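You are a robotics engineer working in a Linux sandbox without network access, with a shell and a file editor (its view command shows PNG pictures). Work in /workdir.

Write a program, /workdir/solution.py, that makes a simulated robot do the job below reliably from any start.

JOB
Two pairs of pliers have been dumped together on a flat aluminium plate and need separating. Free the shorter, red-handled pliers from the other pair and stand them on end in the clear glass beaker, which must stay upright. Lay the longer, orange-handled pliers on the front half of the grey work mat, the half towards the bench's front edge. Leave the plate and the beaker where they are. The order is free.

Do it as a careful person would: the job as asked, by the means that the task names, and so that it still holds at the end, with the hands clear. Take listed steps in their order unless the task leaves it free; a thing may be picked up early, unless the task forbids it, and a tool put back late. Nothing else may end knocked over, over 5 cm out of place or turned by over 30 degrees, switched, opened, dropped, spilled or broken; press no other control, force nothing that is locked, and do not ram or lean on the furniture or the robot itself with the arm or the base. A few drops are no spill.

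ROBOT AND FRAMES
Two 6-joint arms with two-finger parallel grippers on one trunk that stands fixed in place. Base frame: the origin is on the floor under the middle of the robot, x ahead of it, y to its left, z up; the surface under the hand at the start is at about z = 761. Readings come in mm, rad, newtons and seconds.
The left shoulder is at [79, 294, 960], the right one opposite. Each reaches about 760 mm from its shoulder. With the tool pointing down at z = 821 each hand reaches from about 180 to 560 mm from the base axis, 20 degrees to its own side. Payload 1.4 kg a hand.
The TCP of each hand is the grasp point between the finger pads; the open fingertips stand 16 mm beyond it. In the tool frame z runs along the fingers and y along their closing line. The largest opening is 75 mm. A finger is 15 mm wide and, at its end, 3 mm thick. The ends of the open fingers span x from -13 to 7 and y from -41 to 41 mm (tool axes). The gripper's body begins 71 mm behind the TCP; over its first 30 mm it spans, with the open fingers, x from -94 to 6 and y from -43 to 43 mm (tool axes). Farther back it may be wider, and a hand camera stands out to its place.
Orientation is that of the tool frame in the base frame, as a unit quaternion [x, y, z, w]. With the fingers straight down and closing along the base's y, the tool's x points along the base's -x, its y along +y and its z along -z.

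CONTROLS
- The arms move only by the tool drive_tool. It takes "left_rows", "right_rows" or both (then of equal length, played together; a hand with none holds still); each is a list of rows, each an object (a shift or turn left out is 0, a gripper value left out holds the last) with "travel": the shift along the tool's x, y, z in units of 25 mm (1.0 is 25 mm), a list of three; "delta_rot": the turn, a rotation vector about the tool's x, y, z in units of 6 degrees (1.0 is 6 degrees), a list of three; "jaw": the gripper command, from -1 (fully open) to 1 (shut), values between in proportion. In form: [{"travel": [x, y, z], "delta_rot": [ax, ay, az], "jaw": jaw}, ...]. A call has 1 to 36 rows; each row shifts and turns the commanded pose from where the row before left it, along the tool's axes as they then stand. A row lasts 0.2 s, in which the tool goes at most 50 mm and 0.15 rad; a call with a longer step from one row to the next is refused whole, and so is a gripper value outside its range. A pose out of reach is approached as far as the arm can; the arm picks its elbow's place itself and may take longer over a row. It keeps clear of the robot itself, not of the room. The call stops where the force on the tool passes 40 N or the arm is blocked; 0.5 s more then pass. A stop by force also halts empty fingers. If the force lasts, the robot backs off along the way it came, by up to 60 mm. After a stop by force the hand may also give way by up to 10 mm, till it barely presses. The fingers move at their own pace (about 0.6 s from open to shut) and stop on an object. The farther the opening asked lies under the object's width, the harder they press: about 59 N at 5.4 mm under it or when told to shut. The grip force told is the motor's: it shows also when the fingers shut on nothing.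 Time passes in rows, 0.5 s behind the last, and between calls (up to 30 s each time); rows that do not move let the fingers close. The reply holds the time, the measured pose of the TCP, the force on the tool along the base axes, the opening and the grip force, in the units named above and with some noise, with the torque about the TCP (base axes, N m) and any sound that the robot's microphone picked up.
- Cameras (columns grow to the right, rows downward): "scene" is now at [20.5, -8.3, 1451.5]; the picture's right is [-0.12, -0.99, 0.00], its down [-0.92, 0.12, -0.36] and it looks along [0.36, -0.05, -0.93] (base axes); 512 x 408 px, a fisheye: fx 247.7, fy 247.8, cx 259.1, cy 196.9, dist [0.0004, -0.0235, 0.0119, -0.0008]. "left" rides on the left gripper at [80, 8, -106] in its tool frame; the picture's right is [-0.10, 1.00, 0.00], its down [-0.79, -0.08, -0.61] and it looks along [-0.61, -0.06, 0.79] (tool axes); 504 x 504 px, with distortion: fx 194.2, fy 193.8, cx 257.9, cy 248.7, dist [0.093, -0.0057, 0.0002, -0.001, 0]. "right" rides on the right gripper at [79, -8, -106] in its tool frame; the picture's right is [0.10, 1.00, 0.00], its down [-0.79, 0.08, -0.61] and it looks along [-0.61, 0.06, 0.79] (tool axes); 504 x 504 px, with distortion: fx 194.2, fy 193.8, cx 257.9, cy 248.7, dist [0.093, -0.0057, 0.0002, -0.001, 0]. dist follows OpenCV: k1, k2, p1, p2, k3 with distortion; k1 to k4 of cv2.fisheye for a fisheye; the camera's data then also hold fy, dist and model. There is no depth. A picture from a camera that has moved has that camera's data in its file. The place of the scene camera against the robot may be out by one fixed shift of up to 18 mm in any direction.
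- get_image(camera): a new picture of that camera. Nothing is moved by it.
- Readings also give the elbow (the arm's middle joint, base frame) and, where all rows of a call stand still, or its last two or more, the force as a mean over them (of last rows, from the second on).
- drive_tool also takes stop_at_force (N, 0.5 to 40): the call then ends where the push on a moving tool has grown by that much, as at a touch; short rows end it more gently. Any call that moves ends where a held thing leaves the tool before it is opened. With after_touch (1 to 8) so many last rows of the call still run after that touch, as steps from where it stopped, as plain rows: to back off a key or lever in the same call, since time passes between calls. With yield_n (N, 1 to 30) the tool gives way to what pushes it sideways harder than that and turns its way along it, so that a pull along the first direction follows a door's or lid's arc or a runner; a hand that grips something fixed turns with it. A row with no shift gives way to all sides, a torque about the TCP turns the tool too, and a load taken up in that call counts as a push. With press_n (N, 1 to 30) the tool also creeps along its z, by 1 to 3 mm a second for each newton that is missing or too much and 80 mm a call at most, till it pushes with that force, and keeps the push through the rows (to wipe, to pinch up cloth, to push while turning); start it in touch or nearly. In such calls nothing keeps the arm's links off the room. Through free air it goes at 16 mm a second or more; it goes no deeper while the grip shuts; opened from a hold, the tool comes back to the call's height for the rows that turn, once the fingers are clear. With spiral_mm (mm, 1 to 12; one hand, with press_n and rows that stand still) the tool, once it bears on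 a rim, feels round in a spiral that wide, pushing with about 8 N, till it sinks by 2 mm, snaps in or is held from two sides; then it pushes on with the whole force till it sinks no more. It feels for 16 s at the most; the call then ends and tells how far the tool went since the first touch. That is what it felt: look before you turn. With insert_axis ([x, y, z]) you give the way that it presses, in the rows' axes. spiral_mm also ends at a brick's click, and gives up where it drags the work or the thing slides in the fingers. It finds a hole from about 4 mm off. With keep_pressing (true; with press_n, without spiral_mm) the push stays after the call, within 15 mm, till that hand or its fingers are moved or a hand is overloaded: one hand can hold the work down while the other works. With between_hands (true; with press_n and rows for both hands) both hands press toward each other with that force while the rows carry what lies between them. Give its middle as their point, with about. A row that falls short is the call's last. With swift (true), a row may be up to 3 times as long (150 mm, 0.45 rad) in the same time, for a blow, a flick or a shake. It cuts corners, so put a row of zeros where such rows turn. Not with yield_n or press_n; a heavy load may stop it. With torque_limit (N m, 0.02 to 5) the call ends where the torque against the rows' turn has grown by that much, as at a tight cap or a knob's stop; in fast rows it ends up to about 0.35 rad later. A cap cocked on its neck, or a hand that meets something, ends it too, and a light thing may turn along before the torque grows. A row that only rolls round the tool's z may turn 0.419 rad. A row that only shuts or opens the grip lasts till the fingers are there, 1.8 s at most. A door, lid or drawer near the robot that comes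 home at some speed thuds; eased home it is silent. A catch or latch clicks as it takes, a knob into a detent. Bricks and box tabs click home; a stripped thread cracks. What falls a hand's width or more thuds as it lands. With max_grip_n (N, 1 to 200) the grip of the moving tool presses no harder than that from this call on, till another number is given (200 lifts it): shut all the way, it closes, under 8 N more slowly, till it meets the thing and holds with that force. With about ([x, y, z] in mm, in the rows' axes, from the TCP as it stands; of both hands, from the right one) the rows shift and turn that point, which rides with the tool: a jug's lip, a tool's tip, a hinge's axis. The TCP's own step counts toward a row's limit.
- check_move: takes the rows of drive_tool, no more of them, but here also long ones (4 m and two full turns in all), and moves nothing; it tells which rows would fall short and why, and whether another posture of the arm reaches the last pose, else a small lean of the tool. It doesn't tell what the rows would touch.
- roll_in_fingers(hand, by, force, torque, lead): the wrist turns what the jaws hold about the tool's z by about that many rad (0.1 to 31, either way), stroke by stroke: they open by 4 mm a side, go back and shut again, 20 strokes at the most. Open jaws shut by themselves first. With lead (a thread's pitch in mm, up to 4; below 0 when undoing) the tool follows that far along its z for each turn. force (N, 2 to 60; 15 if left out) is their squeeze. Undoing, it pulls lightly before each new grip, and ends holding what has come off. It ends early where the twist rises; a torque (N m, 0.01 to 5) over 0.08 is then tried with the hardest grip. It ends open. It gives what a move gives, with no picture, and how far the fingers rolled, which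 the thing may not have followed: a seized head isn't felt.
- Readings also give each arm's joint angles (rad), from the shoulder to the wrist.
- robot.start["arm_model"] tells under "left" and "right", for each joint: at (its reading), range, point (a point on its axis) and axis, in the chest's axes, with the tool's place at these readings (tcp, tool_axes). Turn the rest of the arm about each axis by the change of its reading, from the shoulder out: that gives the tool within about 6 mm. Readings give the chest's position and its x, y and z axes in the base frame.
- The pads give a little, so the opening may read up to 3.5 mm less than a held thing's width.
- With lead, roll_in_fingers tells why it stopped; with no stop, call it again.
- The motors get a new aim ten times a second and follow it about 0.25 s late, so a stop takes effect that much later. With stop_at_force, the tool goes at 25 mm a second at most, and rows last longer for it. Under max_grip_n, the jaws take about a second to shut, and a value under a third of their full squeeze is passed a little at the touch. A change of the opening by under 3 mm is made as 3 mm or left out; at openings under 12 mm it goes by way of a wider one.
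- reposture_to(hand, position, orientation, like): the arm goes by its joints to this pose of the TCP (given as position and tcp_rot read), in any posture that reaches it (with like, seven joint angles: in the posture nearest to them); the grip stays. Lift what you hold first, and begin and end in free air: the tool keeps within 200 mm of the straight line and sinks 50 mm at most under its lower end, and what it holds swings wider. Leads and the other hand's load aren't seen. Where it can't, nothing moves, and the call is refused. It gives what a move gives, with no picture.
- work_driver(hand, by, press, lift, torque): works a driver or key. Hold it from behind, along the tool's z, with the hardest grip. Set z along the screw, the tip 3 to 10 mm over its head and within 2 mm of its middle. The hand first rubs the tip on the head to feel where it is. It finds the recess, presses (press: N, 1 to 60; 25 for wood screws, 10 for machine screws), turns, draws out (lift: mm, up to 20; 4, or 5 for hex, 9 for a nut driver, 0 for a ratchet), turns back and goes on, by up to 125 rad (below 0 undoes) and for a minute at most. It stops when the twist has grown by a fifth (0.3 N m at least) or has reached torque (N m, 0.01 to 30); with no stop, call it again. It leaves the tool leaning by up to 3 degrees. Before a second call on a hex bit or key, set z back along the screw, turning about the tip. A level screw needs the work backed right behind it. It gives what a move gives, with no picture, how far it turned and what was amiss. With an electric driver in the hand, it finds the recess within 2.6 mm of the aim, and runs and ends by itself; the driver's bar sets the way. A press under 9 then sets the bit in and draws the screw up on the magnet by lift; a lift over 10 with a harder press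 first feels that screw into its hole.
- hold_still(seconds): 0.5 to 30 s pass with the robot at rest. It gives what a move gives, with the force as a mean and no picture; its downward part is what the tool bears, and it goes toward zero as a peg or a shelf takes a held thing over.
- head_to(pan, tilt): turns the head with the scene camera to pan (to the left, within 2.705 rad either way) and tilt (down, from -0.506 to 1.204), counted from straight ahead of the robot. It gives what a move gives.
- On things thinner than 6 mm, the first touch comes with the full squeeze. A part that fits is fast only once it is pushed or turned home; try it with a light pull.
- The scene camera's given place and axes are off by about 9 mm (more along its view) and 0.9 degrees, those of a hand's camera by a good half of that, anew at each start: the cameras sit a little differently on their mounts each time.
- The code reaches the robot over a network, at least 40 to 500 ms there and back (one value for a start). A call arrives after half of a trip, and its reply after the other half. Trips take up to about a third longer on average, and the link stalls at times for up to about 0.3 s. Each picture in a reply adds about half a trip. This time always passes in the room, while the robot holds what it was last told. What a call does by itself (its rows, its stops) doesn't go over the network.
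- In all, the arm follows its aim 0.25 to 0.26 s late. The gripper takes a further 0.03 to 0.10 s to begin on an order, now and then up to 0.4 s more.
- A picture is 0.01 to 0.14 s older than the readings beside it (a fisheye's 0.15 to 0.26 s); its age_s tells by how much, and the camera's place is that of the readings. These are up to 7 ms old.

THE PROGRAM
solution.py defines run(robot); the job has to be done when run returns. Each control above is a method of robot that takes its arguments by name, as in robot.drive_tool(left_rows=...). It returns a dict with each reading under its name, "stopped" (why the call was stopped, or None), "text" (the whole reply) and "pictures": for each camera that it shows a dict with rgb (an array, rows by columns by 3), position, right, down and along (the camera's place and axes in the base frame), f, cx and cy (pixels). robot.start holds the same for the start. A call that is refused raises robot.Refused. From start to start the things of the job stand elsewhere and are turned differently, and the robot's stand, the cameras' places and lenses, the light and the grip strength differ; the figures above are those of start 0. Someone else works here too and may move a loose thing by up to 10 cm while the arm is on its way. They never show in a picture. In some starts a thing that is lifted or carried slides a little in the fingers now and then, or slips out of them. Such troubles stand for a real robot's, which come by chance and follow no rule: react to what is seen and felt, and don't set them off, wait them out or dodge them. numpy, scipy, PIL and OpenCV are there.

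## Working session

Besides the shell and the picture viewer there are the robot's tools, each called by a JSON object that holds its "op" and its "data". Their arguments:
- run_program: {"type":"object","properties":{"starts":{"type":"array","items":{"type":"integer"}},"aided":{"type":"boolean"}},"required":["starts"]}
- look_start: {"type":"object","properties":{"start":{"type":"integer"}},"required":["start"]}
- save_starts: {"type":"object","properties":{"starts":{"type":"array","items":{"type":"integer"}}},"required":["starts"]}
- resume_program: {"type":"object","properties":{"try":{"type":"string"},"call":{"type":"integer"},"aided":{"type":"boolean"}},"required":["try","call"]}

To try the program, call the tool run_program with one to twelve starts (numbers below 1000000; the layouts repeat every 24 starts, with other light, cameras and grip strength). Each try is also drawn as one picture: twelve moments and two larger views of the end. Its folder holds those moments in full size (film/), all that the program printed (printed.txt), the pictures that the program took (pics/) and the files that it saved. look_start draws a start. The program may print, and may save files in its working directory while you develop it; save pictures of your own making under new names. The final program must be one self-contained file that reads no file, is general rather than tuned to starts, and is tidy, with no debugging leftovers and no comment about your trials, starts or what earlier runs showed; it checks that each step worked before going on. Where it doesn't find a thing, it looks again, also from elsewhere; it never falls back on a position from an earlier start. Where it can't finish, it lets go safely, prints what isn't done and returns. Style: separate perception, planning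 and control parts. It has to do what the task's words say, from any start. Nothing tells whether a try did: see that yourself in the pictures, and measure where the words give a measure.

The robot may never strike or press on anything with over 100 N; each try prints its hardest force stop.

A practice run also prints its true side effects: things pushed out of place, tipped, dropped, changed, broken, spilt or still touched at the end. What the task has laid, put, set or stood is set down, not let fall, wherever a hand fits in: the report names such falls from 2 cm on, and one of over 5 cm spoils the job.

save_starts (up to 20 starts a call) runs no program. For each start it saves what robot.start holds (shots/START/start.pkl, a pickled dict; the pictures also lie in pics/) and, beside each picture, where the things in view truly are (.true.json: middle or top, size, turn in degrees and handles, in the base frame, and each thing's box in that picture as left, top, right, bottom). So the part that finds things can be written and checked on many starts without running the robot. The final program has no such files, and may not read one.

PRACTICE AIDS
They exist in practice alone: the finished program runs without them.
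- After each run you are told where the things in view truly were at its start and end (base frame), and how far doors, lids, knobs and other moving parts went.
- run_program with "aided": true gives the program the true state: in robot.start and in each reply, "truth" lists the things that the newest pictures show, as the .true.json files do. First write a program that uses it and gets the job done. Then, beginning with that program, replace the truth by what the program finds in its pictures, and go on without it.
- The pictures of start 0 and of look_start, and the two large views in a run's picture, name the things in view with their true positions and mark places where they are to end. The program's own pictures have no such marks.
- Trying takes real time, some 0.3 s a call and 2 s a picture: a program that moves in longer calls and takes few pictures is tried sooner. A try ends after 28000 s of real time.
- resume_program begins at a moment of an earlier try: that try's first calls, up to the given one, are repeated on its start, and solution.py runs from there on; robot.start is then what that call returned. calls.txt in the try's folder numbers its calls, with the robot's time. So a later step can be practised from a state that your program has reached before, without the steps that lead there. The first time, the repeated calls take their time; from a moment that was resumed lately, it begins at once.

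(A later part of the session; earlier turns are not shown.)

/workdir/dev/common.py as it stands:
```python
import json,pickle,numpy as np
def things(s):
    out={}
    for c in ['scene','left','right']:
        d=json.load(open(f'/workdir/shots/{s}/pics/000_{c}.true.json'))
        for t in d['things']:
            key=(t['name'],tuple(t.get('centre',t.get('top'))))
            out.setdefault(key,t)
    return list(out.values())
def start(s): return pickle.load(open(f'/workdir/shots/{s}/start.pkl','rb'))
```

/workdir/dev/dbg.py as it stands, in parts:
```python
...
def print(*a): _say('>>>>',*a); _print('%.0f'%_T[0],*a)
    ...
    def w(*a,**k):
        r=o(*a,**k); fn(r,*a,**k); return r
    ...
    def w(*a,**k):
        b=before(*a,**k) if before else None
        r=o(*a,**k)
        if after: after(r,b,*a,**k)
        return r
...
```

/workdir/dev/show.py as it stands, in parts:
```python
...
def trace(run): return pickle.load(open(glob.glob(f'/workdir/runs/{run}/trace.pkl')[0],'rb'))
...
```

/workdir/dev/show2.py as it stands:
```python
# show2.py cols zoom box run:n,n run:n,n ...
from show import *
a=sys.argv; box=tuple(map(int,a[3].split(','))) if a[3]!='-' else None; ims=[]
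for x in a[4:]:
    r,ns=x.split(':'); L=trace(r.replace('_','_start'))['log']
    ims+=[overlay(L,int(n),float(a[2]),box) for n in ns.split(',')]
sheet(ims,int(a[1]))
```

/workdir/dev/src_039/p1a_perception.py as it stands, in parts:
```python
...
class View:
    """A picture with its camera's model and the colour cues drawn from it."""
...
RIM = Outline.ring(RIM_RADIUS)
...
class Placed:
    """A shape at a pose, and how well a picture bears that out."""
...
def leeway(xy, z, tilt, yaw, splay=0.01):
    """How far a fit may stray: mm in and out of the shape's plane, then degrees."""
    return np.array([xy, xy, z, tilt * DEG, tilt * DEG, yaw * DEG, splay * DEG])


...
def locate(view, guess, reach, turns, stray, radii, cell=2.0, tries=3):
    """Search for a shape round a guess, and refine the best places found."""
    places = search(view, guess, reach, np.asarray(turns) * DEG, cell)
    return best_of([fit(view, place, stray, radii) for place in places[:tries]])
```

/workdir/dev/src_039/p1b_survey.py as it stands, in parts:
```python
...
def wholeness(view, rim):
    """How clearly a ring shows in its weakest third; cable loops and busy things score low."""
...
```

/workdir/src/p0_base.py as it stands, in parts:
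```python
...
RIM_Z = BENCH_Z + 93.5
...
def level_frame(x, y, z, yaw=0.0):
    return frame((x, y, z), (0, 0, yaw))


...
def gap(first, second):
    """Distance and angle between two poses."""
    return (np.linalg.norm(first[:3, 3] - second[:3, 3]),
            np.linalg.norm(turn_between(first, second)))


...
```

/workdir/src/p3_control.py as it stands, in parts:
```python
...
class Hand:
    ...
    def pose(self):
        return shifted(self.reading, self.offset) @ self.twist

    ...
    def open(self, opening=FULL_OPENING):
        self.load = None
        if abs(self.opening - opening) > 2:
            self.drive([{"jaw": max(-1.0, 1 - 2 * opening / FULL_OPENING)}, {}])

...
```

View /workdir/runs/040_start89/film.png

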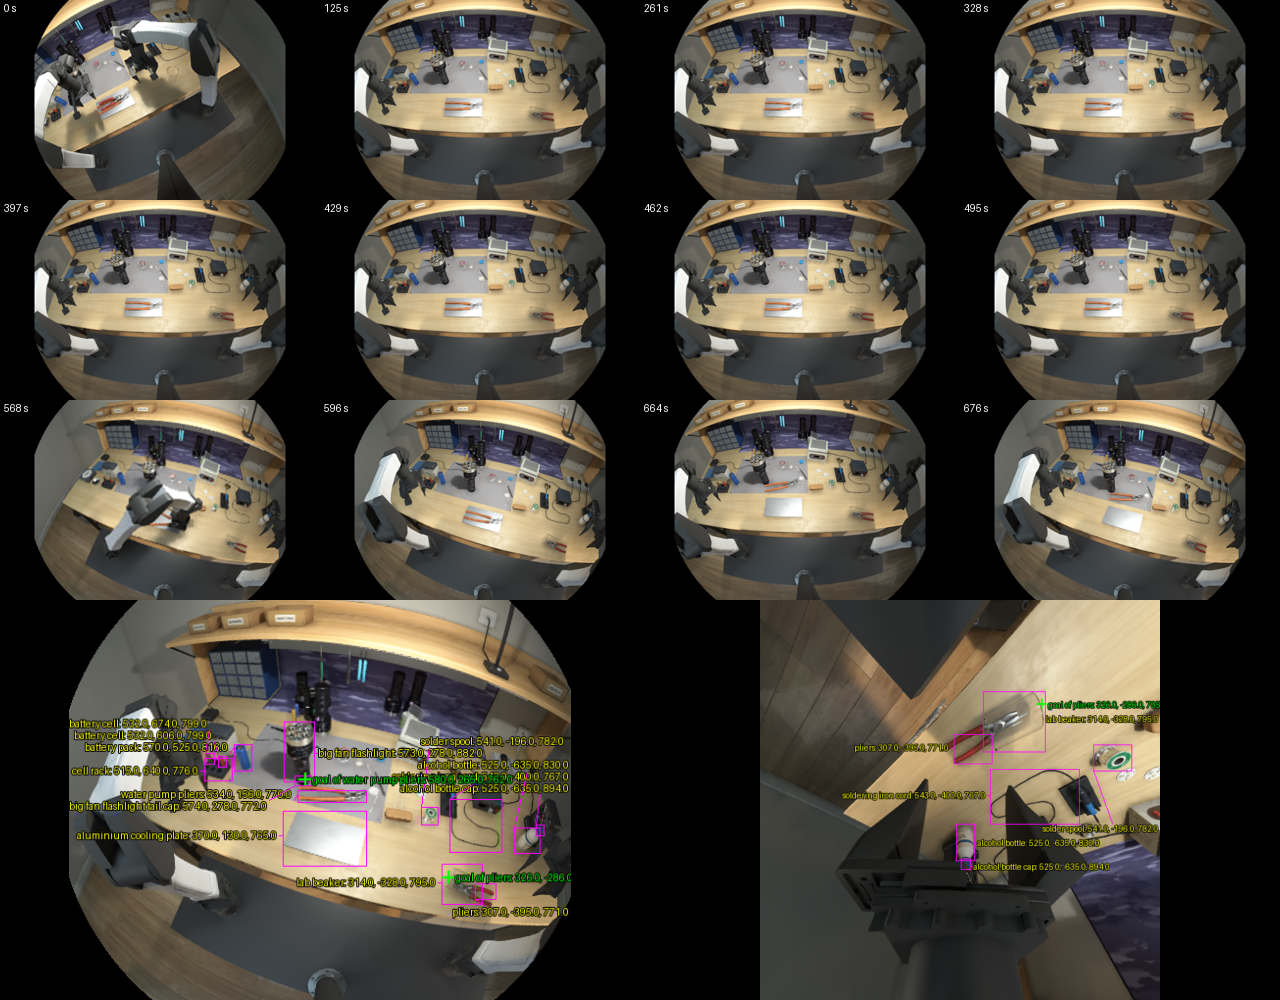

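```bash
cd /workdir; cat > dev/slips.py <<'E'
import glob,re
for f in sorted(glob.glob('/workdir/runs/0[1-9]*_start*/trace.txt')):
    L=open(f).read().split('\n'); ts=None; ph=''; last=''
    out=[]
    for l in L:
        m=re.match(r'\s*([\d.]+) (.*)',l)
        if not m: continue
        t=float(m[1]); s=m[2].strip()
        if s.startswith('shut'): ts=t; ph='lift'; w=s.split()[1]
        if s.startswith('STAND'): ph='stand'
        if s.startswith('LAY'): ph='lay'
        if 'slipped' in s and ts is not None: out.append('%s %s dt=%.0f w=%s [%s]'%(s.split('the ')[1].split()[0],ph,t-ts,w[:4],last[:40] if ph!='lift' else ''))
        if s.startswith(('move','sweep','touch')): last=s
    late=[o for o in out if 'lift' not in o]
    if out: print(f.split('/')[-2],len(out)-len(late),'lift;',' | '.join(late))
E
python3 dev/slips.py
```

```text
011_start4 2 lift; red lay dt=8 w=52.6 [move to [368.4  65.3 802.5] left [ 0.8 -] | red stand dt=69 w=53.0 [move to [ 339.5 -183.5  988.9] left [-0.]
011_start7 3 lift; red lay dt=84 w=53.1 [sweep left [ 258.8  410.6 1030.9] lag [ ]
013_start4 1 lift; 
013_start7 2 lift; 
016_start11 1 lift; 
016_start7 1 lift; 
017_start11 1 lift; 
017_start6 4 lift; 
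018_start17 1 lift; 
018_start6 4 lift; red lay dt=10 w=25.2 [sweep left [284.7 251.1 853.8] lag [-3.6]
019_start13 0 lift; orange lay dt=15 w=54.4 [move to [492.3 319.6 845.1] left [-0.5 -]
019_start8 1 lift; 
020_start11 1 lift; 
020_start15 7 lift; red stand dt=11 w=53.9 [touch True tips z 762.6 lag [-0.  -0.1 1]
020_start23 0 lift; red stand dt=7 w=53.5 [move to [398.2  51.7 801.4] left [ 0.5 -]
021_start24 1 lift; red lay dt=7 w=54.0 [move to [330.3 115.4 803.5] left [-0.8 -]
021_start30 1 lift; 
021_start31 2 lift; 
021_start34 1 lift; 
021_start35 1 lift; 
022_start39 4 lift; 
022_start44 0 lift; red stand dt=20 w=53.8 [move to [ 332.5 -136.2 1013.7] left [-0.]
023_start32 2 lift; red stand dt=10 w=54.0 [move to [361.1 151.  790.1] left [-0.3  ]
027_start27 2 lift; 
030_start40 0 lift; orange lay dt=36 w=55.6 [move to [291.5 265.8 866.6] left [2.2 0.]
031_start55 2 lift; 
032_start60 1 lift; 
032_start63 5 lift; orange lay dt=9 w=54.8 [touch True F 4.1 tips z 771.0 lag [ 1.5 ]
032_start69 2 lift; orange lay dt=9 w=54.6 [touch True F 6.9 tips z 771.4 lag [-0.9 ]
034_start63 1 lift; orange lay dt=9 w=55.0 [touch True F 4.0 tips z 770.2 lag [ 2.9 ]
035_start24 3 lift; 
035_start30 3 lift; red lay dt=14 w=25.9 [move to [387.1  42.9 801.7] left [ 1.1 -] | red lay dt=53 w=24.1 [move to [387.3 252.2 801.6] left [-2.9  ]
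035_start31 1 lift; 
035_start34 2 lift; orange lay dt=9 w=54.7 [touch True F 6.6 tips z 769.5 lag [ 5.  ]
035_start44 3 lift; 
035_start55 0 lift; red lay dt=16 w=51.9 [sweep left [281.6 259.6 855.6] lag [ 3.3] | orange lay dt=12 w=57.0 [touch True F 4.4 tips z 771.4 lag [-0.4 ]
035_start63 1 lift; 
035_start69 1 lift; 
039_start55 1 lift; 
039_start74 1 lift; 
039_start78 2 lift; 
039_start80 2 lift; 
039_start81 3 lift; 
040_start85 0 lift; orange lay dt=22 w=54.5 [move to [487.3 291.8 803.1] left [-1.2 -]
040_start88 1 lift; 
040_start89 0 lift; red stand dt=42 w=53.8 [move to [ 333.  -266.7  896.2] left [ 0.]
040_start90 2 lift; 
040_start91 2 lift; 
```

```bash
cd /workdir; sed -E 's/ +/ /g' runs/040_start93/trace.txt | cut -c1-170 | sed -n 18,110p
```

```text
 28.8 #7 near 77/94 [382.9 114.5 779.6] [-90.9 -0.5 0.2] splay 1.3
 31.3 move to [376.7 105.8 791.2] left [-0.3 0. 0.4] 0.2deg lag [-0.3 0. 2.6]
 32.6 shut 56.9 fingers 4 [ 0.1 -2.8 -2.7]
 41.1 #8 held 61/68 change [3.7 1. 5.2] [ 2.5 -4.9 -1.3] grip at [ 5.7 -1.4 6.4] splay 0.5
 41.1 #8 held FAILED 14/18 change [16.5 -4.2 -2.7] [-1. 6.2 -2.5] grip at [-11.1 -1.2 15.8] splay 0.2
 41.1 #8 ground 95/103
 41.1 #8 tie d [-5.8 -0.4 1.4] offset [-5.2 -1.3 -0.3] twist [-0.3 -0.3 -1. ]
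 41.1 STAND 0.82 -82 dip 15
 51.2 sweep left [ 409.2 -102.9 1012.4] lag [ -2.1 13.7 -28.6] 6.0deg
 53.2 move to [ 408. -132.8 1015.6] left [-0.9 -3. -1.8] 0.6deg lag [ -3.1 8.5 -20.1]
 53.2 #9 held FAILED 0/84 change [36. 4. -0.] [-0. 0. 0.] grip at [-30.3 -5.4 6.4] splay 0.5
 53.2 >>>> Setback: the pliers are not to be seen in the fingers.
 55.5 move to [ 404. -104.2 1012.1] left [ 0.4 -1. 0.6] 1.0deg lag [ -4.5 4.6 -30.7]
 62.7 sweep left [ 261.5 413. 1031.1] lag [ 5.3 2.2 -3.7] 0.7deg
 63.8 #10 SCENE plate [372.7 73.8] rim [ 414.1 -191.4] stands False {'red': [535, -100, 770, 147, -2, 79]}
 70.7 #11 SCENE plate [373.1 72.3] rim [ 415.5 -192. ] stands False {'red': [532, -98, 770, -32, -4, 74]}
 80.0 #12 SCENE plate [373.1 73.2] rim [ 415.6 -192.2] stands False {'orange': [333, 542, 769, -130, 3, 71], 'red': [537, -102, 770, 147, -1, 79]}
 80.0 LAY 1.02 (array([360.5, 327.5, 769. ]), array([60., 0., 0.]))
 95.5 sweep left [292.4 294.6 848. ] lag [-5.8 -3.3 -6. ] 2.7deg
 95.5 #13 held FAILED 3/78 change [ 27.4 4.6 -10.5] [ 1.4 24. 1.6] grip at [-26.8 -5.3 6.7] splay 0.5
 95.5 #13 ground 60/58
 95.5 #13 tie d [-4.6 -6.3 3.6] offset [-3.8 -8. 5. ] twist [ 2.6 -1.1 -0.8]
 98.1 move to [299. 296.2 830.4] left [-2.9 1.1 -1.9] 0.7deg lag [-7.7 -4. -7.3]
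 98.1 #14 held FAILED 3/80 change [32.4 4.3 0.3] [-0.6 1. 0.1] grip at [-26.8 -5.9 5.7] splay 0.5
 98.1 #14 ground 43/43
 98.1 #14 tie d [-1.2 -0.3 0. ] offset [-5. -8.2 5. ] twist [ 2.7 -1.2 -0.6]
103.3 move to [344. 296.2 795.4] left [ 2.9 -0.6 0.1] 0.8deg lag [-8.1 3.5 -1.7]
103.3 #15 held FAILED 3/84 change [40.6 3.6 7. ] [ -1. -10. -0.5] grip at [-34.4 -5.7 5.5] splay 0.5
103.3 #15 ground 59/59
103.3 #15 tie d [1.9 3.1 0.1] offset [-3.1 -5.2 5.2] twist [ 2.8 -1.3 -0.4]
107.7 move to [344. 296.2 789.4] left [ 4. -0.7 2. ] 1.1deg lag [14.4 3.5 12. ]
109.2 touch True F 3.8 lowest z 784.1 ypr [60.2 -0.5 -0.9] lag [14.2 3.6 10.1]
109.2 #16 held FAILED 3/81 change [13.2 4.2 -5.2] [-0.5 19.1 0.5] grip at [-10.9 -5.5 8.6] splay 0.4
109.2 #16 ground 55/55
109.2 #16 tie d [1.5 1.5 0.3] offset [-1.6 -3.7 5.5] twist [ 2.7 -0.8 -0.6]
113.1 move to [349.5 299.6 811.8] left [-3.6 -0.6 -2.2] 1.0deg lag [-5.2 -0.5 -4.7]
115.4 move to [304.5 299.6 846.8] left [-1.4 0.2 0.7] 0.2deg lag [ 2. -0.1 1.3]
124.7 sweep left [ 256.3 410.7 1032.6] lag [ 0.1 -0.1 -2.2] 1.1deg
125.9 #17 SCENE plate [373.1 73.1] rim [ 414.9 -191.6] stands False {'orange': [348, 292, 769, 57, 0, 94], 'red': [537, -100, 770, 147, -2, 80]}
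125.9 PICK red ['handles', 'finish'] None
125.9 PICK red ['handles', 'put_aside'] None
125.9 PICK red ['joint', 'put_aside'] ('0.23', 'right', 82, -1, -2, 0.1, 57)
125.9 PICK red ['head', 'put_aside'] ('0.50', 'right', 106, -1, 28, 0.2, 47)
144.5 sweep right [441.2 -42.4 882. ] lag [-0.7 -3.7 4. ] 0.7deg
144.5 #18 tie d [ 0.2 -2.5 -4.1] offset [ 1. -4.2 -2.7] twist [ 1.1 -1. -3.4]
144.5 #18 near 76/94 [519.2 -97. 768.3] [149.7 0.2 0.1] splay 2.0
144.5 PICK red ['handles', 'finish'] None
144.5 PICK red ['handles', 'put_aside'] ('0.08', 'right', 46, -1, 25, 0.0, 75)
144.5 PICK red ['joint', 'put_aside'] ('0.60', 'right', 82, -1, 30, 0.0, 56)
144.5 PICK red ['head', 'put_aside'] ('0.90', 'right', 96, -1, 30, 0.0, 55)
151.4 move to [431.3 -45.6 823.8] left [-0.8 1.2 -1.9] 0.2deg lag [0.8 1.7 3.3]
151.4 #19 tie d [ 2.1 -0.8 -0.6] offset [ 3.1 -5. -3.3] twist [ 0.7 -1.7 -3.6]
151.4 #19 near 66/94 [519.9 -98. 767.7] [150. -0.3 0.4] splay 2.2
152.7 move to [431.9 -47.1 801.2] left [-0.7 0.4 0.8] 0.3deg lag [1. 2.2 4.4]
152.7 #20 plate FAILED 31/37
152.7 #20 ground 59/72
152.7 #20 tie d [-0.9 -0.7 -3. ] offset [ 2.3 -5.7 -6.3] twist [ 3.3 0.1 -2.2]
152.7 #20 near 63/94 [520.9 -97.4 769.2] [150.1 0.5 0. ] splay 2.1
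155.4 move to [432.6 -46.6 790.1] left [0.4 0.7 0.3] 0.2deg lag [-0.2 1.3 3.7]
155.4 #21 plate FAILED 25/30
155.4 #21 ground 49/65
155.4 #21 tie d [-0.2 0.8 0.9] offset [ 2.1 -4.9 -5.3] twist [ 3.3 -1.8 -2.4]
155.4 #21 near 58/88 [520.4 -98.7 768.9] [149.5 -0. 0.2] splay 2.6
159.7 move to [432.7 -47.1 786.9] left [-0.2 0.1 -0.4] 0.3deg lag [-0.8 0.2 0.7]
164.3 touch True F 3.1 tips z 760.6 lag [2.5 1.3 8.7]
165.9 shut 9.0 fingers 1 [-1.5 -0.6 -3.1]
165.9 move to [438.5 -44.2 782.8] left [0. 0. 0.] 0.0deg lag [ 5.2 3. 11. ]
167.1 >>>> Setback: the fingers did not shut on the red pliers alone.
167.1 move to [438.5 -44.2 782.8] left [-2.3 -0.3 -2.5] 1.0deg lag [2.9 2.7 8.5]
167.1 move to [432.5 -47. 786.5] left [ 3.7 2.5 -6.2] 1.5deg lag [2.9 2.7 8.5]
168.7 move to [434.1 -44.7 791.4] left [-3.9 -2.3 -3.1] 1.5deg lag [-0.6 -1.1 -4.2]
169.7 move to [431.5 -47.3 799.2] left [-0.5 -0.2 -1.4] 1.0deg lag [-1.1 -1.3 -5.6]
170.7 move to [433.5 -45. 821.4] left [-1.2 -1.4 -0.7] 0.7deg lag [-2.4 -2.7 -6.3]
172.2 move to [441.6 -46.2 879.2] left [-0.7 0.2 -0.8] 0.6deg lag [-3. -2.5 -7.1]
182.5 sweep right [ 257.4 -412.1 1034.8] lag [ 1.2 -1.4 0. ] 0.5deg
183.6 #22 SCENE plate [372.8 73.2] rim [ 414.9 -191. ] stands False {'orange': [348, 292, 769, 57, 0, 94], 'red': [534, -67, 770, 162, 0, 87]}
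183.6 PICK red ['handles', 'finish'] None
183.6 PICK red ['handles', 'put_aside'] ('0.30', 'right', 46, 1, -22, 0.0, 73)
183.6 PICK red ['joint', 'put_aside'] ('0.47', 'right', 82, -1, 31, -0.1, 56)
183.6 PICK red ['head', 'put_aside'] ('0.64', 'right', 96, -1, 31, -0.1, 53)
203.9 sweep right [435.9 -32. 892.5] lag [-0.5 -1.3 3.6] 0.9deg
203.9 #23 tie d [-1. -1.3 -1.5] offset [-0. -5.5 -4.2] twist [ 1.7 -1.2 -3.2]
203.9 #23 near 90/94 [535.4 -67.8 769.1] [162. 0. -0.3] splay 0.2
203.9 PICK red ['handles', 'finish'] None
203.9 PICK red ['handles', 'put_aside'] ('0.30', 'right', 46, 1, -22, 0.0, 74)
203.9 PICK red ['joint', 'put_aside'] ('0.42', 'right', 82, -1, 30, -0.1, 56)
203.9 PICK red ['head', 'put_aside'] ('0.60', 'right', 96, -1, 30, -0.1, 53)
216.7 sweep right [482.4 -44.9 886.9] lag [-1.3 0.6 3.7] 0.6deg
216.7 #24 plate FAILED 27/30
216.7 #24 ground 103/125
216.7 #24 tie d [ 0.9 1.9 11.1] offset [ 0.8 -3.6 6.9] twist [-1.8 2.1 -4.1]
216.7 #24 near 84/94 [538.5 -67.9 769. ] [161.7 -0.1 -0.4] splay 0.7
216.7 PICK red ['handles', 'finish'] None
```

```bash
cd /workdir; sed -E 's/ +/ /g' runs/040_start93/trace.txt | cut -c1-170 | sed -n 1,19p; cd dev; python3 show2.py 3 0.85 - 040_93:4,5,6,7,8,9; cat show.py | head -60
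```

```text
 3.2 sweep left [ 255.1 411.1 1032.6] lag [-1.1 0.3 -2.2] 0.4deg
 7.0 sweep right [ 253.9 -409.3 1033.7] lag [-2.3 1.5 -1.1] 0.5deg
 8.5 #3 SCENE plate [372.4 74.2] rim [ 414.2 -190.6] stands False {'orange': [376, 114, 776, -89, 0, 81], 'red': [383, 114, 788, -90, 0, 92]}
 8.5 PICK red ['handles', 'finish'] ('1.02', 'left', 12, 1, 25, -4.2, 75)
 17.4 sweep left [379.9 107.7 902.8] lag [1.5 0.5 2.8] 0.7deg
 17.4 #4 tie d [ 0.8 -1.7 1.5] offset [ 0.8 -1.7 1.5] twist [-1.5 -0.9 -1.8]
 17.4 #4 near 94/94 [380.1 113.8 788.6] [-90.8 -1.1 7.8] splay 0.3
 17.4 #4 near 37/36 [371.9 114.5 776. ] [-88.7 -1.9 -0.5] splay 0.1
 17.4 PICK red ['handles', 'finish'] ('0.72', 'left', 12, 1, 20, -6.0, 75)
 20.5 move to [372.5 105.2 841.5] left [-1.2 0.5 0.5] 1.0deg lag [2.5 1. 3.9]
 20.5 #5 tie d [ 1.3 1.7 -1.7] offset [ 2.1 -0. -0.3] twist [-2.2 -0.5 -1.7]
 20.5 #5 near 94/94 [380.6 114.2 790. ] [-90.7 -2.6 8.6] splay -0.0
 25.1 move to [372.8 105.9 820. ] left [-0.5 1.3 -0.8] 0.4deg lag [-2. -0.6 -1.1]
 25.1 #6 tie d [-0.7 -2.2 -0.3] offset [ 1.3 -2.2 -0.6] twist [-2.8 -0.8 -1.5]
 25.1 #6 near 94/94 [380.6 113.7 792.2] [-90.8 -3.1 6.7] splay -0.1
 28.8 move to [373.2 105.5 807.5] left [ 1.1 -0.6 0.3] 0.2deg lag [ 0.7 -0.5 -0.5]
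 28.8 #7 tie d [-0.8 1.3 -1.1] offset [ 0.6 -0.9 -1.7] twist [-1.4 -0.4 -1.2]
 28.8 #7 near 77/94 [382.9 114.5 779.6] [-90.9 -0.5 0.2] splay 1.3
 31.3 move to [376.7 105.8 791.2] left [-0.3 0. 0.4] 0.2deg lag [-0.3 0. 2.6]
# show.py RUN n1,n2,.. [cols] [zoom] [box]
from load import *
import sys
def trace(run): return pickle.load(open(glob.glob(f'/workdir/runs/{run}/trace.pkl')[0],'rb'))
SH={'red':RED,'orange':ORANGE,'line':RIM,'grey':PLATE}
def PL(d): return d and Placed(SH[d['cue']],d['pose'],d['splay'],d['hits'],d['visible'])
def overlay(L,n,zoom=1,box=None):
    E=[e for e in L if e['n']==n and 'pic' in e]; v=View(E[0]['pic']); o=np.array(box[:2] if box else (0,0))
    im=v.rgb if box is None else v.rgb[box[1]:box[3],box[0]:box[2]]; im=cv2.resize(im,None,fx=zoom,fy=zoom,interpolation=cv2.INTER_CUBIC if zoom>1 else cv2.INTER_AREA)
    for e in E:
        v.pose=e['pose']; it=[]
        if 'm' in e and (e['kind']!='standing' or e['m']['hits']>30): it=[(PL(e['m']),(255,0,255) if e['kind']=='plate' else (0,255,0))]
        if e['kind']=='look': it=[(Placed(Outline.fingertips(e['opening']),e['tool']),(0,255,255))]
        if e['kind']=='ground': it=[(Placed(Outline('grey',e['pts'],e['pts']),np.eye(4)),(255,0,255))]
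        if e['kind']=='scene' and e['scene']:
            s=e['scene']; it=[(p,(0,255,0)) for p in[Placed(MAT,s['mat']),Placed(PLATE,s['plate']),Placed(RIM,s['rim'])]+[PL(p) for p in s['lying']] if p.pose is not None]
        for m,col in it:
            for p in (v.project(carry(m.pose,m.shape.splayed(m.shape.outline(carry(inverse(m.pose),v.eye))[0],m.splay)))-o+.5)*zoom-.5: cv2.circle(im,tuple(int(a) for a in np.round(p)),1 if zoom>=.8 and not v.fisheye else 0,col,-1)
    cv2.putText(im,str(n),(4,16),0,.6,(255,255,0),2); return im
if __name__=='__main__':
    a=sys.argv; L=trace(a[1])['log']; box=tuple(map(int,a[5].split(','))) if len(a)>5 else None
    sheet([overlay(L,int(n),float(a[4]) if len(a)>4 else 1,box) for n in a[2].split(',')],int(a[3]) if len(a)>3 else 4)
```

View /workdir/dev/a.png

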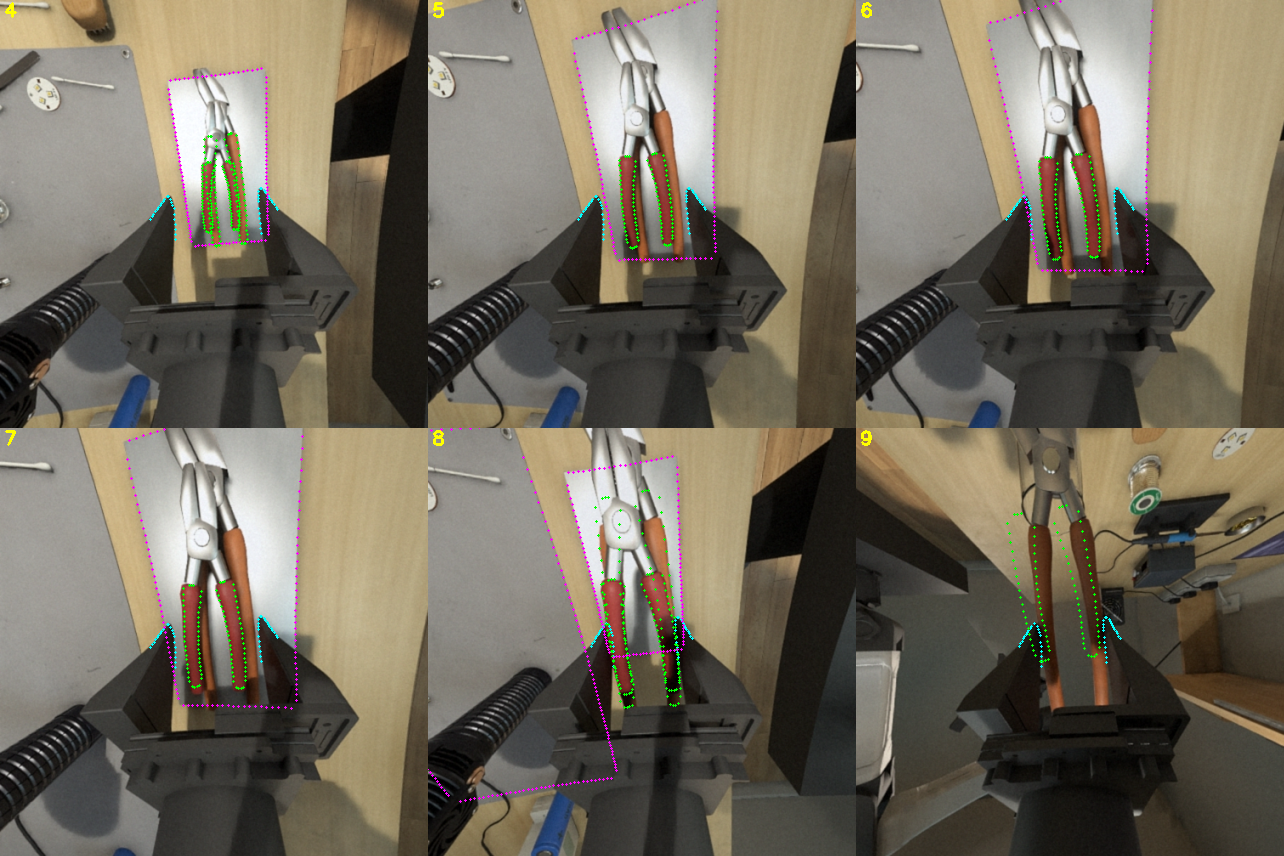

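```bash
cd /workdir; sed -E 's/ +/ /g' runs/040_start93/trace.txt | grep -E "STAND|LAY|touch|shut|>>>>|!!|SCENE|standing" | cut -c1-190 | sed -n 14,75p
```

```text
183.6 #22 SCENE plate [372.8 73.2] rim [ 414.9 -191. ] stands False {'orange': [348, 292, 769, 57, 0, 94], 'red': [534, -67, 770, 162, 0, 87]}
229.7 >>>> Setback: the red pliers are not where they were.
241.7 #28 SCENE plate [372.7 73.6] rim [ 414.8 -191. ] stands False {'orange': [348, 293, 769, 57, 0, 94], 'red': [534, -66, 770, 162, 0, 87]}
279.5 touch True F 1.3 tips z 762.3 lag [4.4 5.8 9.6]
281.1 shut 24.8 fingers 4 [-1.7 -0.6 -2.6]
284.9 LAY 1.02 (array([ 308., -207., 769.]), array([90., 0., 0.]))
301.7 touch True F 7.2 lowest z 783.9 ypr [90.2 0.4 -0. ] lag [ 4. 6.2 11.7]
315.1 #38 SCENE plate [372.7 74.5] rim [ 414.9 -190.7] stands False {'orange': [348, 293, 769, 57, 0, 94], 'red': [318, -249, 769, 91, 0, 91]}
334.6 touch True F 3.2 tips z 756.6 lag [3.2 2.2 7.5]
336.0 shut 54.0 fingers 5 [-1.5 -0.6 -3.1]
339.8 STAND 1.04 -38 dip 24
363.2 touch True F -0.5 lowest z 762.9 ypr [-44.5 88.3 173.9] lag [ 0.9 -1.1 -1.1]
373.8 standing 84
373.8 #49 SCENE plate [372.8 74.6] rim [ 414.9 -190.7] stands True {'orange': [348, 293, 769, 57, 0, 94]}
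410.6 touch True F 21.0 tips z 774.2 lag [ 6.8 -5.9 18.7]
410.6 >>>> Setback: the fingers do not get round the orange pliers.
426.0 standing 43
426.0 #54 SCENE plate [372.7 74.3] rim [459.3 502.3] stands False {'orange': [348, 293, 769, 57, 0, 94], 'red': [494, -228, 770, 158, 12, 66]}
436.6 >>>> Setback: the red pliers are not where they were.
441.9 standing 43
441.9 #56 SCENE plate [372.8 74.4] rim [459.3 502.3] stands False {'orange': [348, 293, 769, 57, 0, 94], 'red': [494, -229, 770, 158, 13, 70]}
451.9 >>>> Setback: the red pliers are not where they were.
457.2 standing 43
457.2 #58 SCENE plate [372.7 74.6] rim [459.3 502.3] stands False {'orange': [348, 293, 769, 57, 0, 94], 'red': [494, -229, 770, 158, 13, 72]}
469.4 >>>> Setback: the red pliers are not where they were.
474.7 standing 43
474.7 #60 SCENE plate [372.8 74.2] rim [459.3 502.3] stands False {'orange': [348, 293, 769, 57, 0, 94], 'red': [494, -229, 769, 158, 13, 70]}
486.2 >>>> Setback: the red pliers are not where they were.
491.5 standing 43
491.5 #62 SCENE plate [372.8 74.3] rim [459.3 502.3] stands False {'orange': [348, 293, 769, 57, 0, 94], 'red': [494, -229, 770, 158, 13, 72]}
491.5 >>>> Setback: no hand has a useful grip on the red pliers.
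498.0 standing 43
498.0 #63 SCENE plate [372.8 74.5] rim [459.3 502.3] stands False {'orange': [348, 293, 769, 57, 0, 94], 'red': [494, -228, 770, 159, 12, 70]}
498.0 >>>> Setback: no hand has a useful grip on the red pliers.
505.2 standing 42
505.2 #64 SCENE plate [372.8 74.3] rim [459.3 502.3] stands False {'orange': [348, 293, 769, 57, 0, 94], 'red': [493, -228, 770, 159, 12, 68]}
505.2 >>>> Setback: no hand has a useful grip on the red pliers.
512.9 standing 43
512.9 #65 SCENE plate [372.8 74.4] rim [459.5 503.1] stands False {'orange': [348, 293, 769, 57, 0, 94], 'red': [494, -228, 770, 158, 12, 70]}
512.9 >>>> Setback: no hand has a useful grip on the red pliers.
519.6 standing 43
519.6 #66 SCENE plate [372.7 74.6] rim [459.5 503.1] stands False {'orange': [348, 293, 769, 57, 0, 94], 'red': [494, -229, 770, 158, 13, 72]}
519.6 >>>> Setback: no hand has a useful grip on the red pliers.
527.7 standing 43
527.7 #67 SCENE plate [372.8 74.4] rim [459.5 503.1] stands False {'orange': [348, 293, 769, 57, 0, 94], 'red': [494, -229, 770, 158, 13, 72]}
527.7 >>>> Setback: no hand has a useful grip on the red pliers.
535.5 standing 43
535.5 #68 SCENE plate [372.8 74.3] rim [459.5 503.1] stands False {'orange': [348, 293, 769, 57, 0, 94], 'red': [494, -229, 770, 159, 13, 72]}
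535.5 >>>> Setback: no hand has a useful grip on the red pliers.
542.5 standing 43
542.5 #69 SCENE plate [372.7 74.7] rim [459.5 503.1] stands False {'orange': [348, 294, 769, 57, 0, 94], 'red': [497, -230, 769, 158, 13, 67]}
542.5 >>>> Setback: no hand has a useful grip on the red pliers.
550.6 standing 43
550.6 #70 SCENE plate [372.7 74.7] rim [459.5 503.1] stands False {'orange': [348, 293, 769, 57, 0, 94], 'red': [493, -228, 770, 158, 12, 68]}
550.6 >>>> Setback: no hand has a useful grip on the red pliers.
556.9 standing 43
556.9 #71 SCENE plate [372.7 74.5] rim [459.5 503.1] stands False {'orange': [348, 293, 769, 57, 0, 94], 'red': [494, -229, 769, 158, 13, 70]}
556.9 >>>> Setback: no hand has a useful grip on the red pliers.
563.0 standing 44
563.0 #72 SCENE plate [372.8 74.4] rim [459.5 503.1] stands False {'orange': [348, 293, 769, 57, 0, 94], 'red': [494, -229, 769, 158, 13, 72]}
563.0 >>>> Setback: no hand has a useful grip on the red pliers.
569.2 standing 43
```

```bash
cd /workdir; for f in runs/0[2-4]*/trace.txt; do awk -v f=$f '/ held /{ if ($2==prev) print f, $2, $4,$5; prev=$2 }' $f; done | sed -E 's/runs\///; s/\/trace.txt//; s/change//' | awk '{q=($3=="FAILED")?$4:$3; split(q,a,"/"); if (a[1]>=10) print $1,$2,$3,$4}' | column -c 200; echo; for f in runs/0[2-4]*/trace.txt; do awk '/ held /{ if ($2==prev) print; prev=$2 }' $f; done | wc -l
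```

```text
130bash: column: command not found
```

```bash
cd /workdir; for f in runs/0[2-4]*/trace.txt; do awk -v f=$f '/ held /{ if ($2==prev) print f, $2, $4,$5; prev=$2 }' $f; done | sed -E 's/runs\///; s/\/trace.txt//; s/change//' | awk '{q=($3=="FAILED")?$4:$3; split(q,a,"/"); if (a[1]>=10) printf "%s %s %s %s; ", $1,$2,$3,$4}'; echo; sed -E 's/ +/ /g' runs/040_start93/trace.txt | awk '$1>373 && $1<427' | cut -c1-170; cd dev; python3 show2.py 2 1.25 - 040_93:49,54
```

```text
020_start11 #20 FAILED 11/19; 020_start15 !! stopped in; 020_start15 #18 22/27 ; 020_start15 !! stopped in; 020_start15 !! stopped in; 020_start15 !! stopped in; 020_start15 !! stopped in; 022_start36 #8 FAILED 11/24; 022_start39 !! stopped in; 022_start39 !! stopped in; 022_start39 !! stopped in; 023_start41 #8 FAILED 12/24; 023_start47 #14 FAILED 11/17; 031_start55 !! stopped in; 031_start55 #23 FAILED 10/25; 032_start63 !! stopped in; 032_start63 !! stopped in; 032_start63 !! stopped in; 032_start65 #8 FAILED 11/19; 032_start69 !! stopped in; 035_start24 #13 FAILED 10/23; 035_start24 !! stopped in; 035_start30 #41 25/32 ; 035_start30 #47 29/29 ; 035_start30 #53 30/30 ; 035_start31 #18 FAILED 21/25; 035_start34 #13 FAILED 10/24; 035_start44 !! stopped in; 035_start44 !! stopped in; 035_start55 #18 FAILED 13/21; 039_start76 #8 FAILED 12/26; 039_start78 #8 FAILED 11/33; 039_start78 !! stopped in; 039_start81 !! stopped in; 040_start90 #8 FAILED 15/30; 040_start90 !! stopped in; 040_start93 #8 FAILED 14/18; 
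373.8 standing 84
373.8 #49 SCENE plate [372.8 74.6] rim [ 414.9 -190.7] stands True {'orange': [348, 293, 769, 57, 0, 94]}
373.8 PICK orange ['handles', 'finish'] ('0.76', 'left', 30, 1, 12, 0.0, 74)
392.6 sweep left [362.9 319.8 881.5] lag [-0.2 0.5 2.8] 0.7deg
392.6 #50 ground 110/109
392.6 #50 tie d [ -9.5 -10.7 3.5] offset [ -8.7 -12.4 5. ] twist [ 1.1 0.5 -1.2]
392.6 #50 near 90/94 [344. 289.8 767.7] [57.7 -0.8 -0.1] splay 0.2
392.6 PICK orange ['handles', 'finish'] ('0.74', 'left', 30, 1, 12, 0.0, 75)
398.2 move to [359.5 314.3 820.7] left [-0.5 0.3 -1.5] 0.6deg lag [-2.2 0.3 -0.7]
398.2 #51 ground 90/94
398.2 #51 tie d [3.8 3.8 1.3] offset [-4.8 -8.6 6.2] twist [ 1.7 -0.6 -0.8]
398.2 #51 near 85/94 [343.1 292.3 770.5] [58. -0.6 -0.2] splay 0.2
400.3 move to [358.4 316.9 800.5] left [ 0.5 -0.8 -0.5] 0.1deg lag [1.9 0.5 3.3]
400.3 #52 ground 80/80
400.3 #52 tie d [1. 6.4 2.2] offset [-3.8 -2.2 8.5] twist [ 2.7 -1.3 -0.8]
400.3 #52 near 81/94 [342.4 297.7 767.7] [57.7 -1.8 0.4] splay 0.7
404.8 move to [357.8 322. 787.3] left [ 0.3 -0.4 2.2] 0.3deg lag [ 3.5 -1.9 15.2]
404.8 #53 ground 55/55
404.8 #53 tie d [-0.4 0.1 2.5] offset [-4.2 -2.1 11. ] twist [ 3.1 -1.1 -0.4]
404.8 #53 near 71/86 [341.8 299.8 769.6] [57.9 -1.1 0.1] splay 0.6
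409.0 move to [357.1 324.3 784.8] left [ 0.6 -0.8 7.5] 0.4deg lag [ 6.8 -5.9 20.5]
410.6 touch True F 21.0 tips z 774.2 lag [ 6.8 -5.9 18.7]
410.6 >>>> Setback: the fingers do not get round the orange pliers.
410.6 move to [357.7 323.5 792.3] left [0. 0. 0.2] 0.0deg lag [ 6.8 -5.9 18.7]
410.6 move to [357.8 323.9 792.1] left [-0.1 -0.4 0.4] 2.0deg lag [ 6.8 -5.9 18.7]
413.1 move to [360.1 324.6 802. ] left [-2.3 2.7 -3.1] 1.0deg lag [-3.8 1. -4. ]
414.1 move to [363.3 320.4 820.8] left [2.1 0.4 2.8] 0.8deg lag [-1.7 1.4 -1.2]
415.9 move to [354.5 309.9 886.4] left [-1.3 -0. -2.6] 1.0deg lag [-3. 1.4 -3.9]
424.9 sweep left [ 256.5 411. 1032.9] lag [ 0.3 0.2 -1.9] 1.0deg
426.0 standing 43
426.0 #54 SCENE plate [372.7 74.3] rim [459.3 502.3] stands False {'orange': [348, 293, 769, 57, 0, 94], 'red': [494, -228, 770, 158, 12, 66]}
426.0 PICK red ['handles'] ('0.12', 'right', 46, 1, -22, 0.0, 75)
426.0 PICK red ['head'] None
```

View /workdir/dev/a.png

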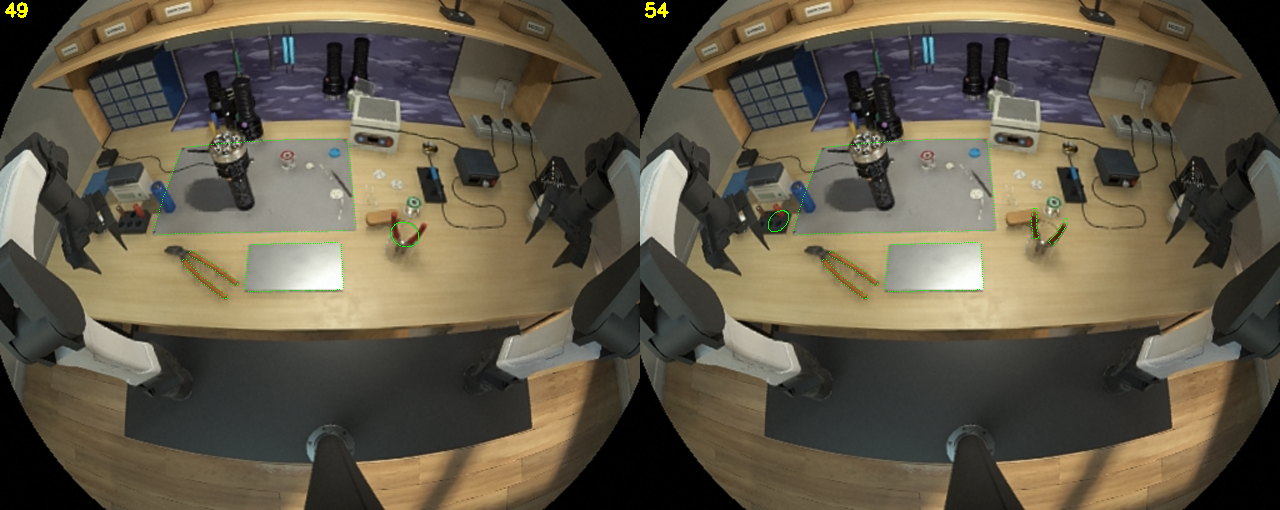

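```bash
cd /workdir/dev; cat load.py; cat > t90.py <<'E'
from show import *
import os
out=[]
for f in sorted(glob.glob('/workdir/runs/0[3-4]*_start*/trace.pkl')):
    run=f.split('/')[-2]
    if run[:3] not in('031','032','039','040'): continue
    L=trace(run)['log']; S=[e for e in L if e['kind']=='scene' and e['scene']]
    if not S: continue
    true=S[0]['scene']['rim']
    keep=S[:1]+[e for e in S[1:] if e['scene']['stands']][:2]
    if run=='040_start93': keep+=[e for e in S if e['n'] in(54,56)]
    for e in keep:
        v=View(e['pic']); v.pose=e['pose']
        R=[locate(v,Placed(RIM,level_frame(x,y,RIM_Z)),60,[0],leeway(5,2,.3,.01),(2,1.5)) for x in range(200,561,120) for y in range(-480,481,120)]
        w=np.array([wholeness(v,r.pose) for r in R]); d=np.array([gap(r.pose,true)[0] for r in R])
        k=np.argmax(np.where(d>30,w,-9))
        out.append((run,e['n'],e['scene']['stands'],w[d<30].max(initial=-9),w[k],R[k].pose[:2,3]))
pickle.dump(out,open('t90.pkl','wb'))
for st in(False,True):
    o=[x for x in out if x[2]==st]
    print(st,len(o),'true',np.percentile([x[3] for x in o],[0,5,25,50,75,100]).round(2),'false',np.percentile([x[4] for x in o],[0,50,75,95,100]).round(2))
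for x in out:
    if x[4]>0.12 or (not x[2] and x[3]<.4): print(x[0],x[1],x[2],'%.2f %.2f'%x[3:5],x[5].round())
E
time python3 t90.py
```

```text
import pickle,glob,numpy as np
np.set_printoptions(precision=1,suppress=True,linewidth=200)
exec(''.join(open(f).read() for f in sorted(glob.glob('/workdir/src/p*.py'))))
def truth(r):
    t=r['truth']; return {x['name']:x for x in (t['things'] if isinstance(t,dict) else t)}
def toolpose(r,h): return frame(r[h+'_position'],Rotation.from_quat(r[h+'_tcp_rot']).as_matrix())
def logs(pat): 
    for f in sorted(glob.glob(f'/workdir/runs/{pat}/log.pkl')): yield f.split('/')[-2],pickle.load(open(f,'rb'))
def draw(v,items,zoom=1,box=None):
    im=v.rgb if box is None else v.rgb[box[1]:box[3],box[0]:box[2]]; o=np.array(box[:2] if box else (0,0))
    im=cv2.resize(im,None,fx=zoom,fy=zoom,interpolation=cv2.INTER_CUBIC)
    for sh,pose in items:
        for p in (v.project(carry(pose,sh.outline(carry(inverse(pose),v.eye))[0]))-o+.5)*zoom-.5: cv2.circle(im,tuple(int(a) for a in np.round(p)),0 if zoom<2 else 1,(0,255,0),-1)
    return im
def sheet(ims,cols,out='/workdir/dev/a.png'):
    from PIL import Image
    h=max(i.shape[0] for i in ims); w=max(i.shape[1] for i in ims)
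    ims=[np.pad(i,((0,h-i.shape[0]),(0,w-i.shape[1]),(0,0))) for i in ims]; ims+=[ims[0]*0]*(-len(ims)%cols)
    Image.fromarray(np.vstack([np.hstack(ims[i:i+cols]) for i in range(0,len(ims),cols)])).save(out)
def ypr(T): return Rotation.from_matrix(T[:3,:3]).as_euler('ZYX',degrees=True)
from common import things
def beaker_xy(s):
    T={t['name']:t for t in things(s%24)}
    return np.array(T['beaker']['top'][:2]) if 'beaker' in T else np.array(T['lab beaker']['centre'][:2]) if 'lab beaker' in T else np.array([np.nan]*2)
def plate_c(s): return np.array([t for t in things(s%24) if t['name'].startswith('alum')][0]['centre'])
def num(n): return int(n.split('start')[1])
def parked(lg):
    r=lg['log'][0][1]; return r['pictures']['scene'] if 'pictures' in r else r['pic']
False 50 true [-0.3  0.5  0.8  0.8  0.9  1. ] false [0.  0.1 0.1 0.2 0.3]
True 91 true [-9.  -0.3  0.2  0.4  0.7  0.8] false [0.  0.1 0.1 0.2 0.2]
031_start48 3 False 0.92 0.14 [249.  53.]
031_start53 3 False 0.88 0.21 [451. 499.]
031_start53 14 True 0.68 0.17 [451. 499.]
031_start54 14 True 0.42 0.12 [481. 528.]
031_start55 39 True 0.68 0.23 [413. 475.]
031_start58 3 False 0.95 0.15 [456. 506.]
031_start58 14 True 0.14 0.21 [456. 506.]
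031_start58 24 True 0.11 0.18 [456. 506.]
032_start60 19 True 0.68 0.15 [359.   2.]
032_start64 3 False 0.58 0.12 [352. -38.]
032_start65 3 False 0.78 0.15 [302.  54.]
032_start71 3 False 0.92 0.16 [495. 475.]
032_start71 15 True 0.61 0.14 [496. 475.]
039_start79 24 True 0.71 0.19 [415. 460.]
039_start80 3 False 0.82 0.14 [467. 467.]
040_start83 24 True 0.27 0.14 [ 146. -260.]
040_start84 3 False 0.80 0.14 [357.  58.]
040_start86 3 False 0.81 0.25 [411. 531.]
040_start86 14 True 0.71 0.21 [411. 530.]
040_start87 3 False 0.73 0.13 [150. 312.]
040_start89 3 False 0.84 0.15 [287.  66.]
040_start90 3 False 0.91 0.21 [462. 501.]
040_start90 14 True 0.67 0.15 [462. 500.]
040_start90 17 True 0.65 0.12 [462. 501.]
040_start91 3 False 0.87 0.15 [240.  59.]
040_start92 3 False 0.84 0.13 [310. -28.]
040_start93 49 True -0.31 0.13 [459. 504.]
040_start93 54 False -0.33 0.29 [459. 502.]
040_start93 56 False -0.30 0.24 [460. 503.]
real	1m10.680s
user	1m6.258s
sys	0m1.135s
```

```bash
cd /workdir; sed -E 's/ +/ /g' runs/040_start86/trace.txt | awk '$1>95' | cut -c1-170 | tail -48
```

```text
112.5 standing 90
112.5 #17 SCENE plate [319.3 102.1] rim [ 353.5 -146.7] stands True {'orange': [347, 133, 776, -84, 0, 94]}
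112.5 PICK orange ['handles', 'finish'] ('0.60', 'left', 8, 1, 24, 0.0, 74)
126.7 sweep left [343.2 105.9 886.6] lag [-4. 2.2 -4.8] 1.2deg
126.7 #18 tie d [-1.5 1.3 -0.3] offset [-1.7 27.1 -3.6] twist [ 0.9 -3.6 -0. ]
126.7 #18 near 92/94 [344.9 132.2 776. ] [-83.7 0. -0.1] splay 0.1
126.7 PICK orange ['handles', 'finish'] ('0.60', 'left', 8, -1, 0, 0.0, 75)
138.6 sweep left [345.2 99.9 888.5] lag [-2. 0.3 0.5] 0.8deg
138.6 #19 tie d [4.9 2.6 8.3] offset [ 3.2 29.7 4.7] twist [-1. 3. 0.3]
138.6 #19 near 91/94 [344.9 132.6 776.2] [-83.7 0.1 -0. ] splay -0.1
138.6 PICK orange ['handles', 'finish'] ('0.60', 'left', 8, -1, 0, 0.0, 74)
142.9 move to [345.5 127.1 826.6] left [ 1.1 -0.2 -0. ] 0.3deg lag [ 2.1 -2.5 4.7]
142.9 #20 tie d [-0.4 -0.8 0.3] offset [ 2.8 28.9 5.1] twist [-0.8 3.5 0.6]
142.9 #20 near 90/94 [344.8 132.7 777. ] [-83.8 -0.2 0. ] splay -0.0
144.8 move to [345.3 127.3 804.5] left [0.5 0. 0. ] 0.2deg lag [ 1.7 -3.2 4.6]
144.8 #21 tie d [ 0.3 0.2 -0.1] offset [ 3.2 29.1 4.9] twist [-0.5 3.5 0.6]
144.8 #21 near 90/94 [344.8 132.8 777.4] [-83.9 -0.1 0. ] splay -0.1
149.5 move to [345.4 127.4 793.9] left [ 0.4 -0.6 -0.3] 0.1deg lag [-1.4 -0.6 -0.6]
149.5 #22 tie d [ 0.6 1.4 -0. ] offset [ 3.8 30.5 4.9] twist [-0.8 3.3 0.4]
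149.5 #22 near 92/94 [344.7 132.9 778. ] [-83.8 -0.2 0.1] splay -0.1
152.2 move to [345.3 127.4 790.5] left [ 1.4 0.1 -0.1] 0.2deg lag [ 0.5 -0.4 2.3]
157.2 touch True F 4.9 tips z 773.1 lag [ 0.6 -0.7 11. ]
158.8 shut 57.0 fingers 5 [ 3.1 -1.4 4.7]
163.1 #23 held 81/80 change [ 0.4 -0.2 -0. ] [ 0.9 -0.2 0.2] grip at [ 5.6 0.2 11.1] splay -0.1
163.1 #23 ground 79/88
163.1 #23 tie d [ 1.9 -2.2 0.6] offset [ 5.7 28.3 5.5] twist [-0.3 3.6 0.4]
163.1 LAY 0.83 (array([459.3, 347.9, 775.7]), array([-91., 0., 15.]))
169.6 sweep left [398.8 352.6 858.4] lag [-7.8 -2.5 -2.6] 1.8deg
169.6 #24 held 79/81 change [0.2 0.1 0.1] [0.1 0. 0.1] grip at [ 5.4 0.1 11. ] splay -0.1
169.6 #24 ground FAILED 21/39
171.6 move to [412.2 383.6 841.4] left [ 2.2 -0.2 -0.2] 0.3deg lag [-6.9 -3. -3.3]
171.6 #25 held 80/81 change [-0. -0. 0.1] [-0.1 0. 0.1] grip at [ 5.4 0.1 11. ] splay -0.1
171.6 #25 ground 25/40
171.6 #25 tie d [-20.6 -1.2 -4.3] offset [-14.9 27.1 1.2] twist [ 1.3 -2.9 6.7]
178.4 move to [457.2 383.6 806.3] left [-11.4 0.4 -1.3] 2.3deg lag [-25.4 -2.6 -24.9]
178.4 #26 held 79/81 change [-0.1 -0.2 0. ] [-0.4 -0.1 0.1] grip at [ 5.5 0.4 11. ] splay -0.1
178.4 #26 ground 25/29
178.4 #26 tie d [-2.9 -1. 0.2] offset [-17.8 26.1 1.4] twist [ 1.3 -1.3 5.7]
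184.2 move to [457.5 383.5 800.4] left [-8.7 -1.9 0.2] 1.6deg lag [-22.7 -4.7 -10. ]
192.5 touch True F 5.1 lowest z 767.4 ypr [-91.7 -0.9 14.4] lag [-19.7 -6.3 -2.2]
192.5 #27 held 70/81 change [ 0.3 -0. 0.4] [-0.2 -2.2 0.2] grip at [ 5.6 0.5 10.4] splay -0.1
192.5 #27 ground 39/40
192.5 #27 tie d [12. -2.2 2.6] offset [-5.8 23.9 4. ] twist [2.4 2.5 0.5]
196.8 move to [462.7 377.1 809.2] left [2.6 2.7 2.8] 1.0deg lag [-5.4 -0.7 -6.4]
198.7 move to [417.7 377.1 844.2] left [7.4 0.5 4.3] 1.2deg lag [ 2. -0.2 -2.1]
205.7 sweep left [ 256.3 411.3 1032.3] lag [ 0.1 0.5 -2.5] 0.6deg
207.0 standing 88
207.0 #28 SCENE plate [319.8 101.9] rim [ 353.7 -146.7] stands True {'orange': [471, 385, 769, -87, 0, 93]}
```

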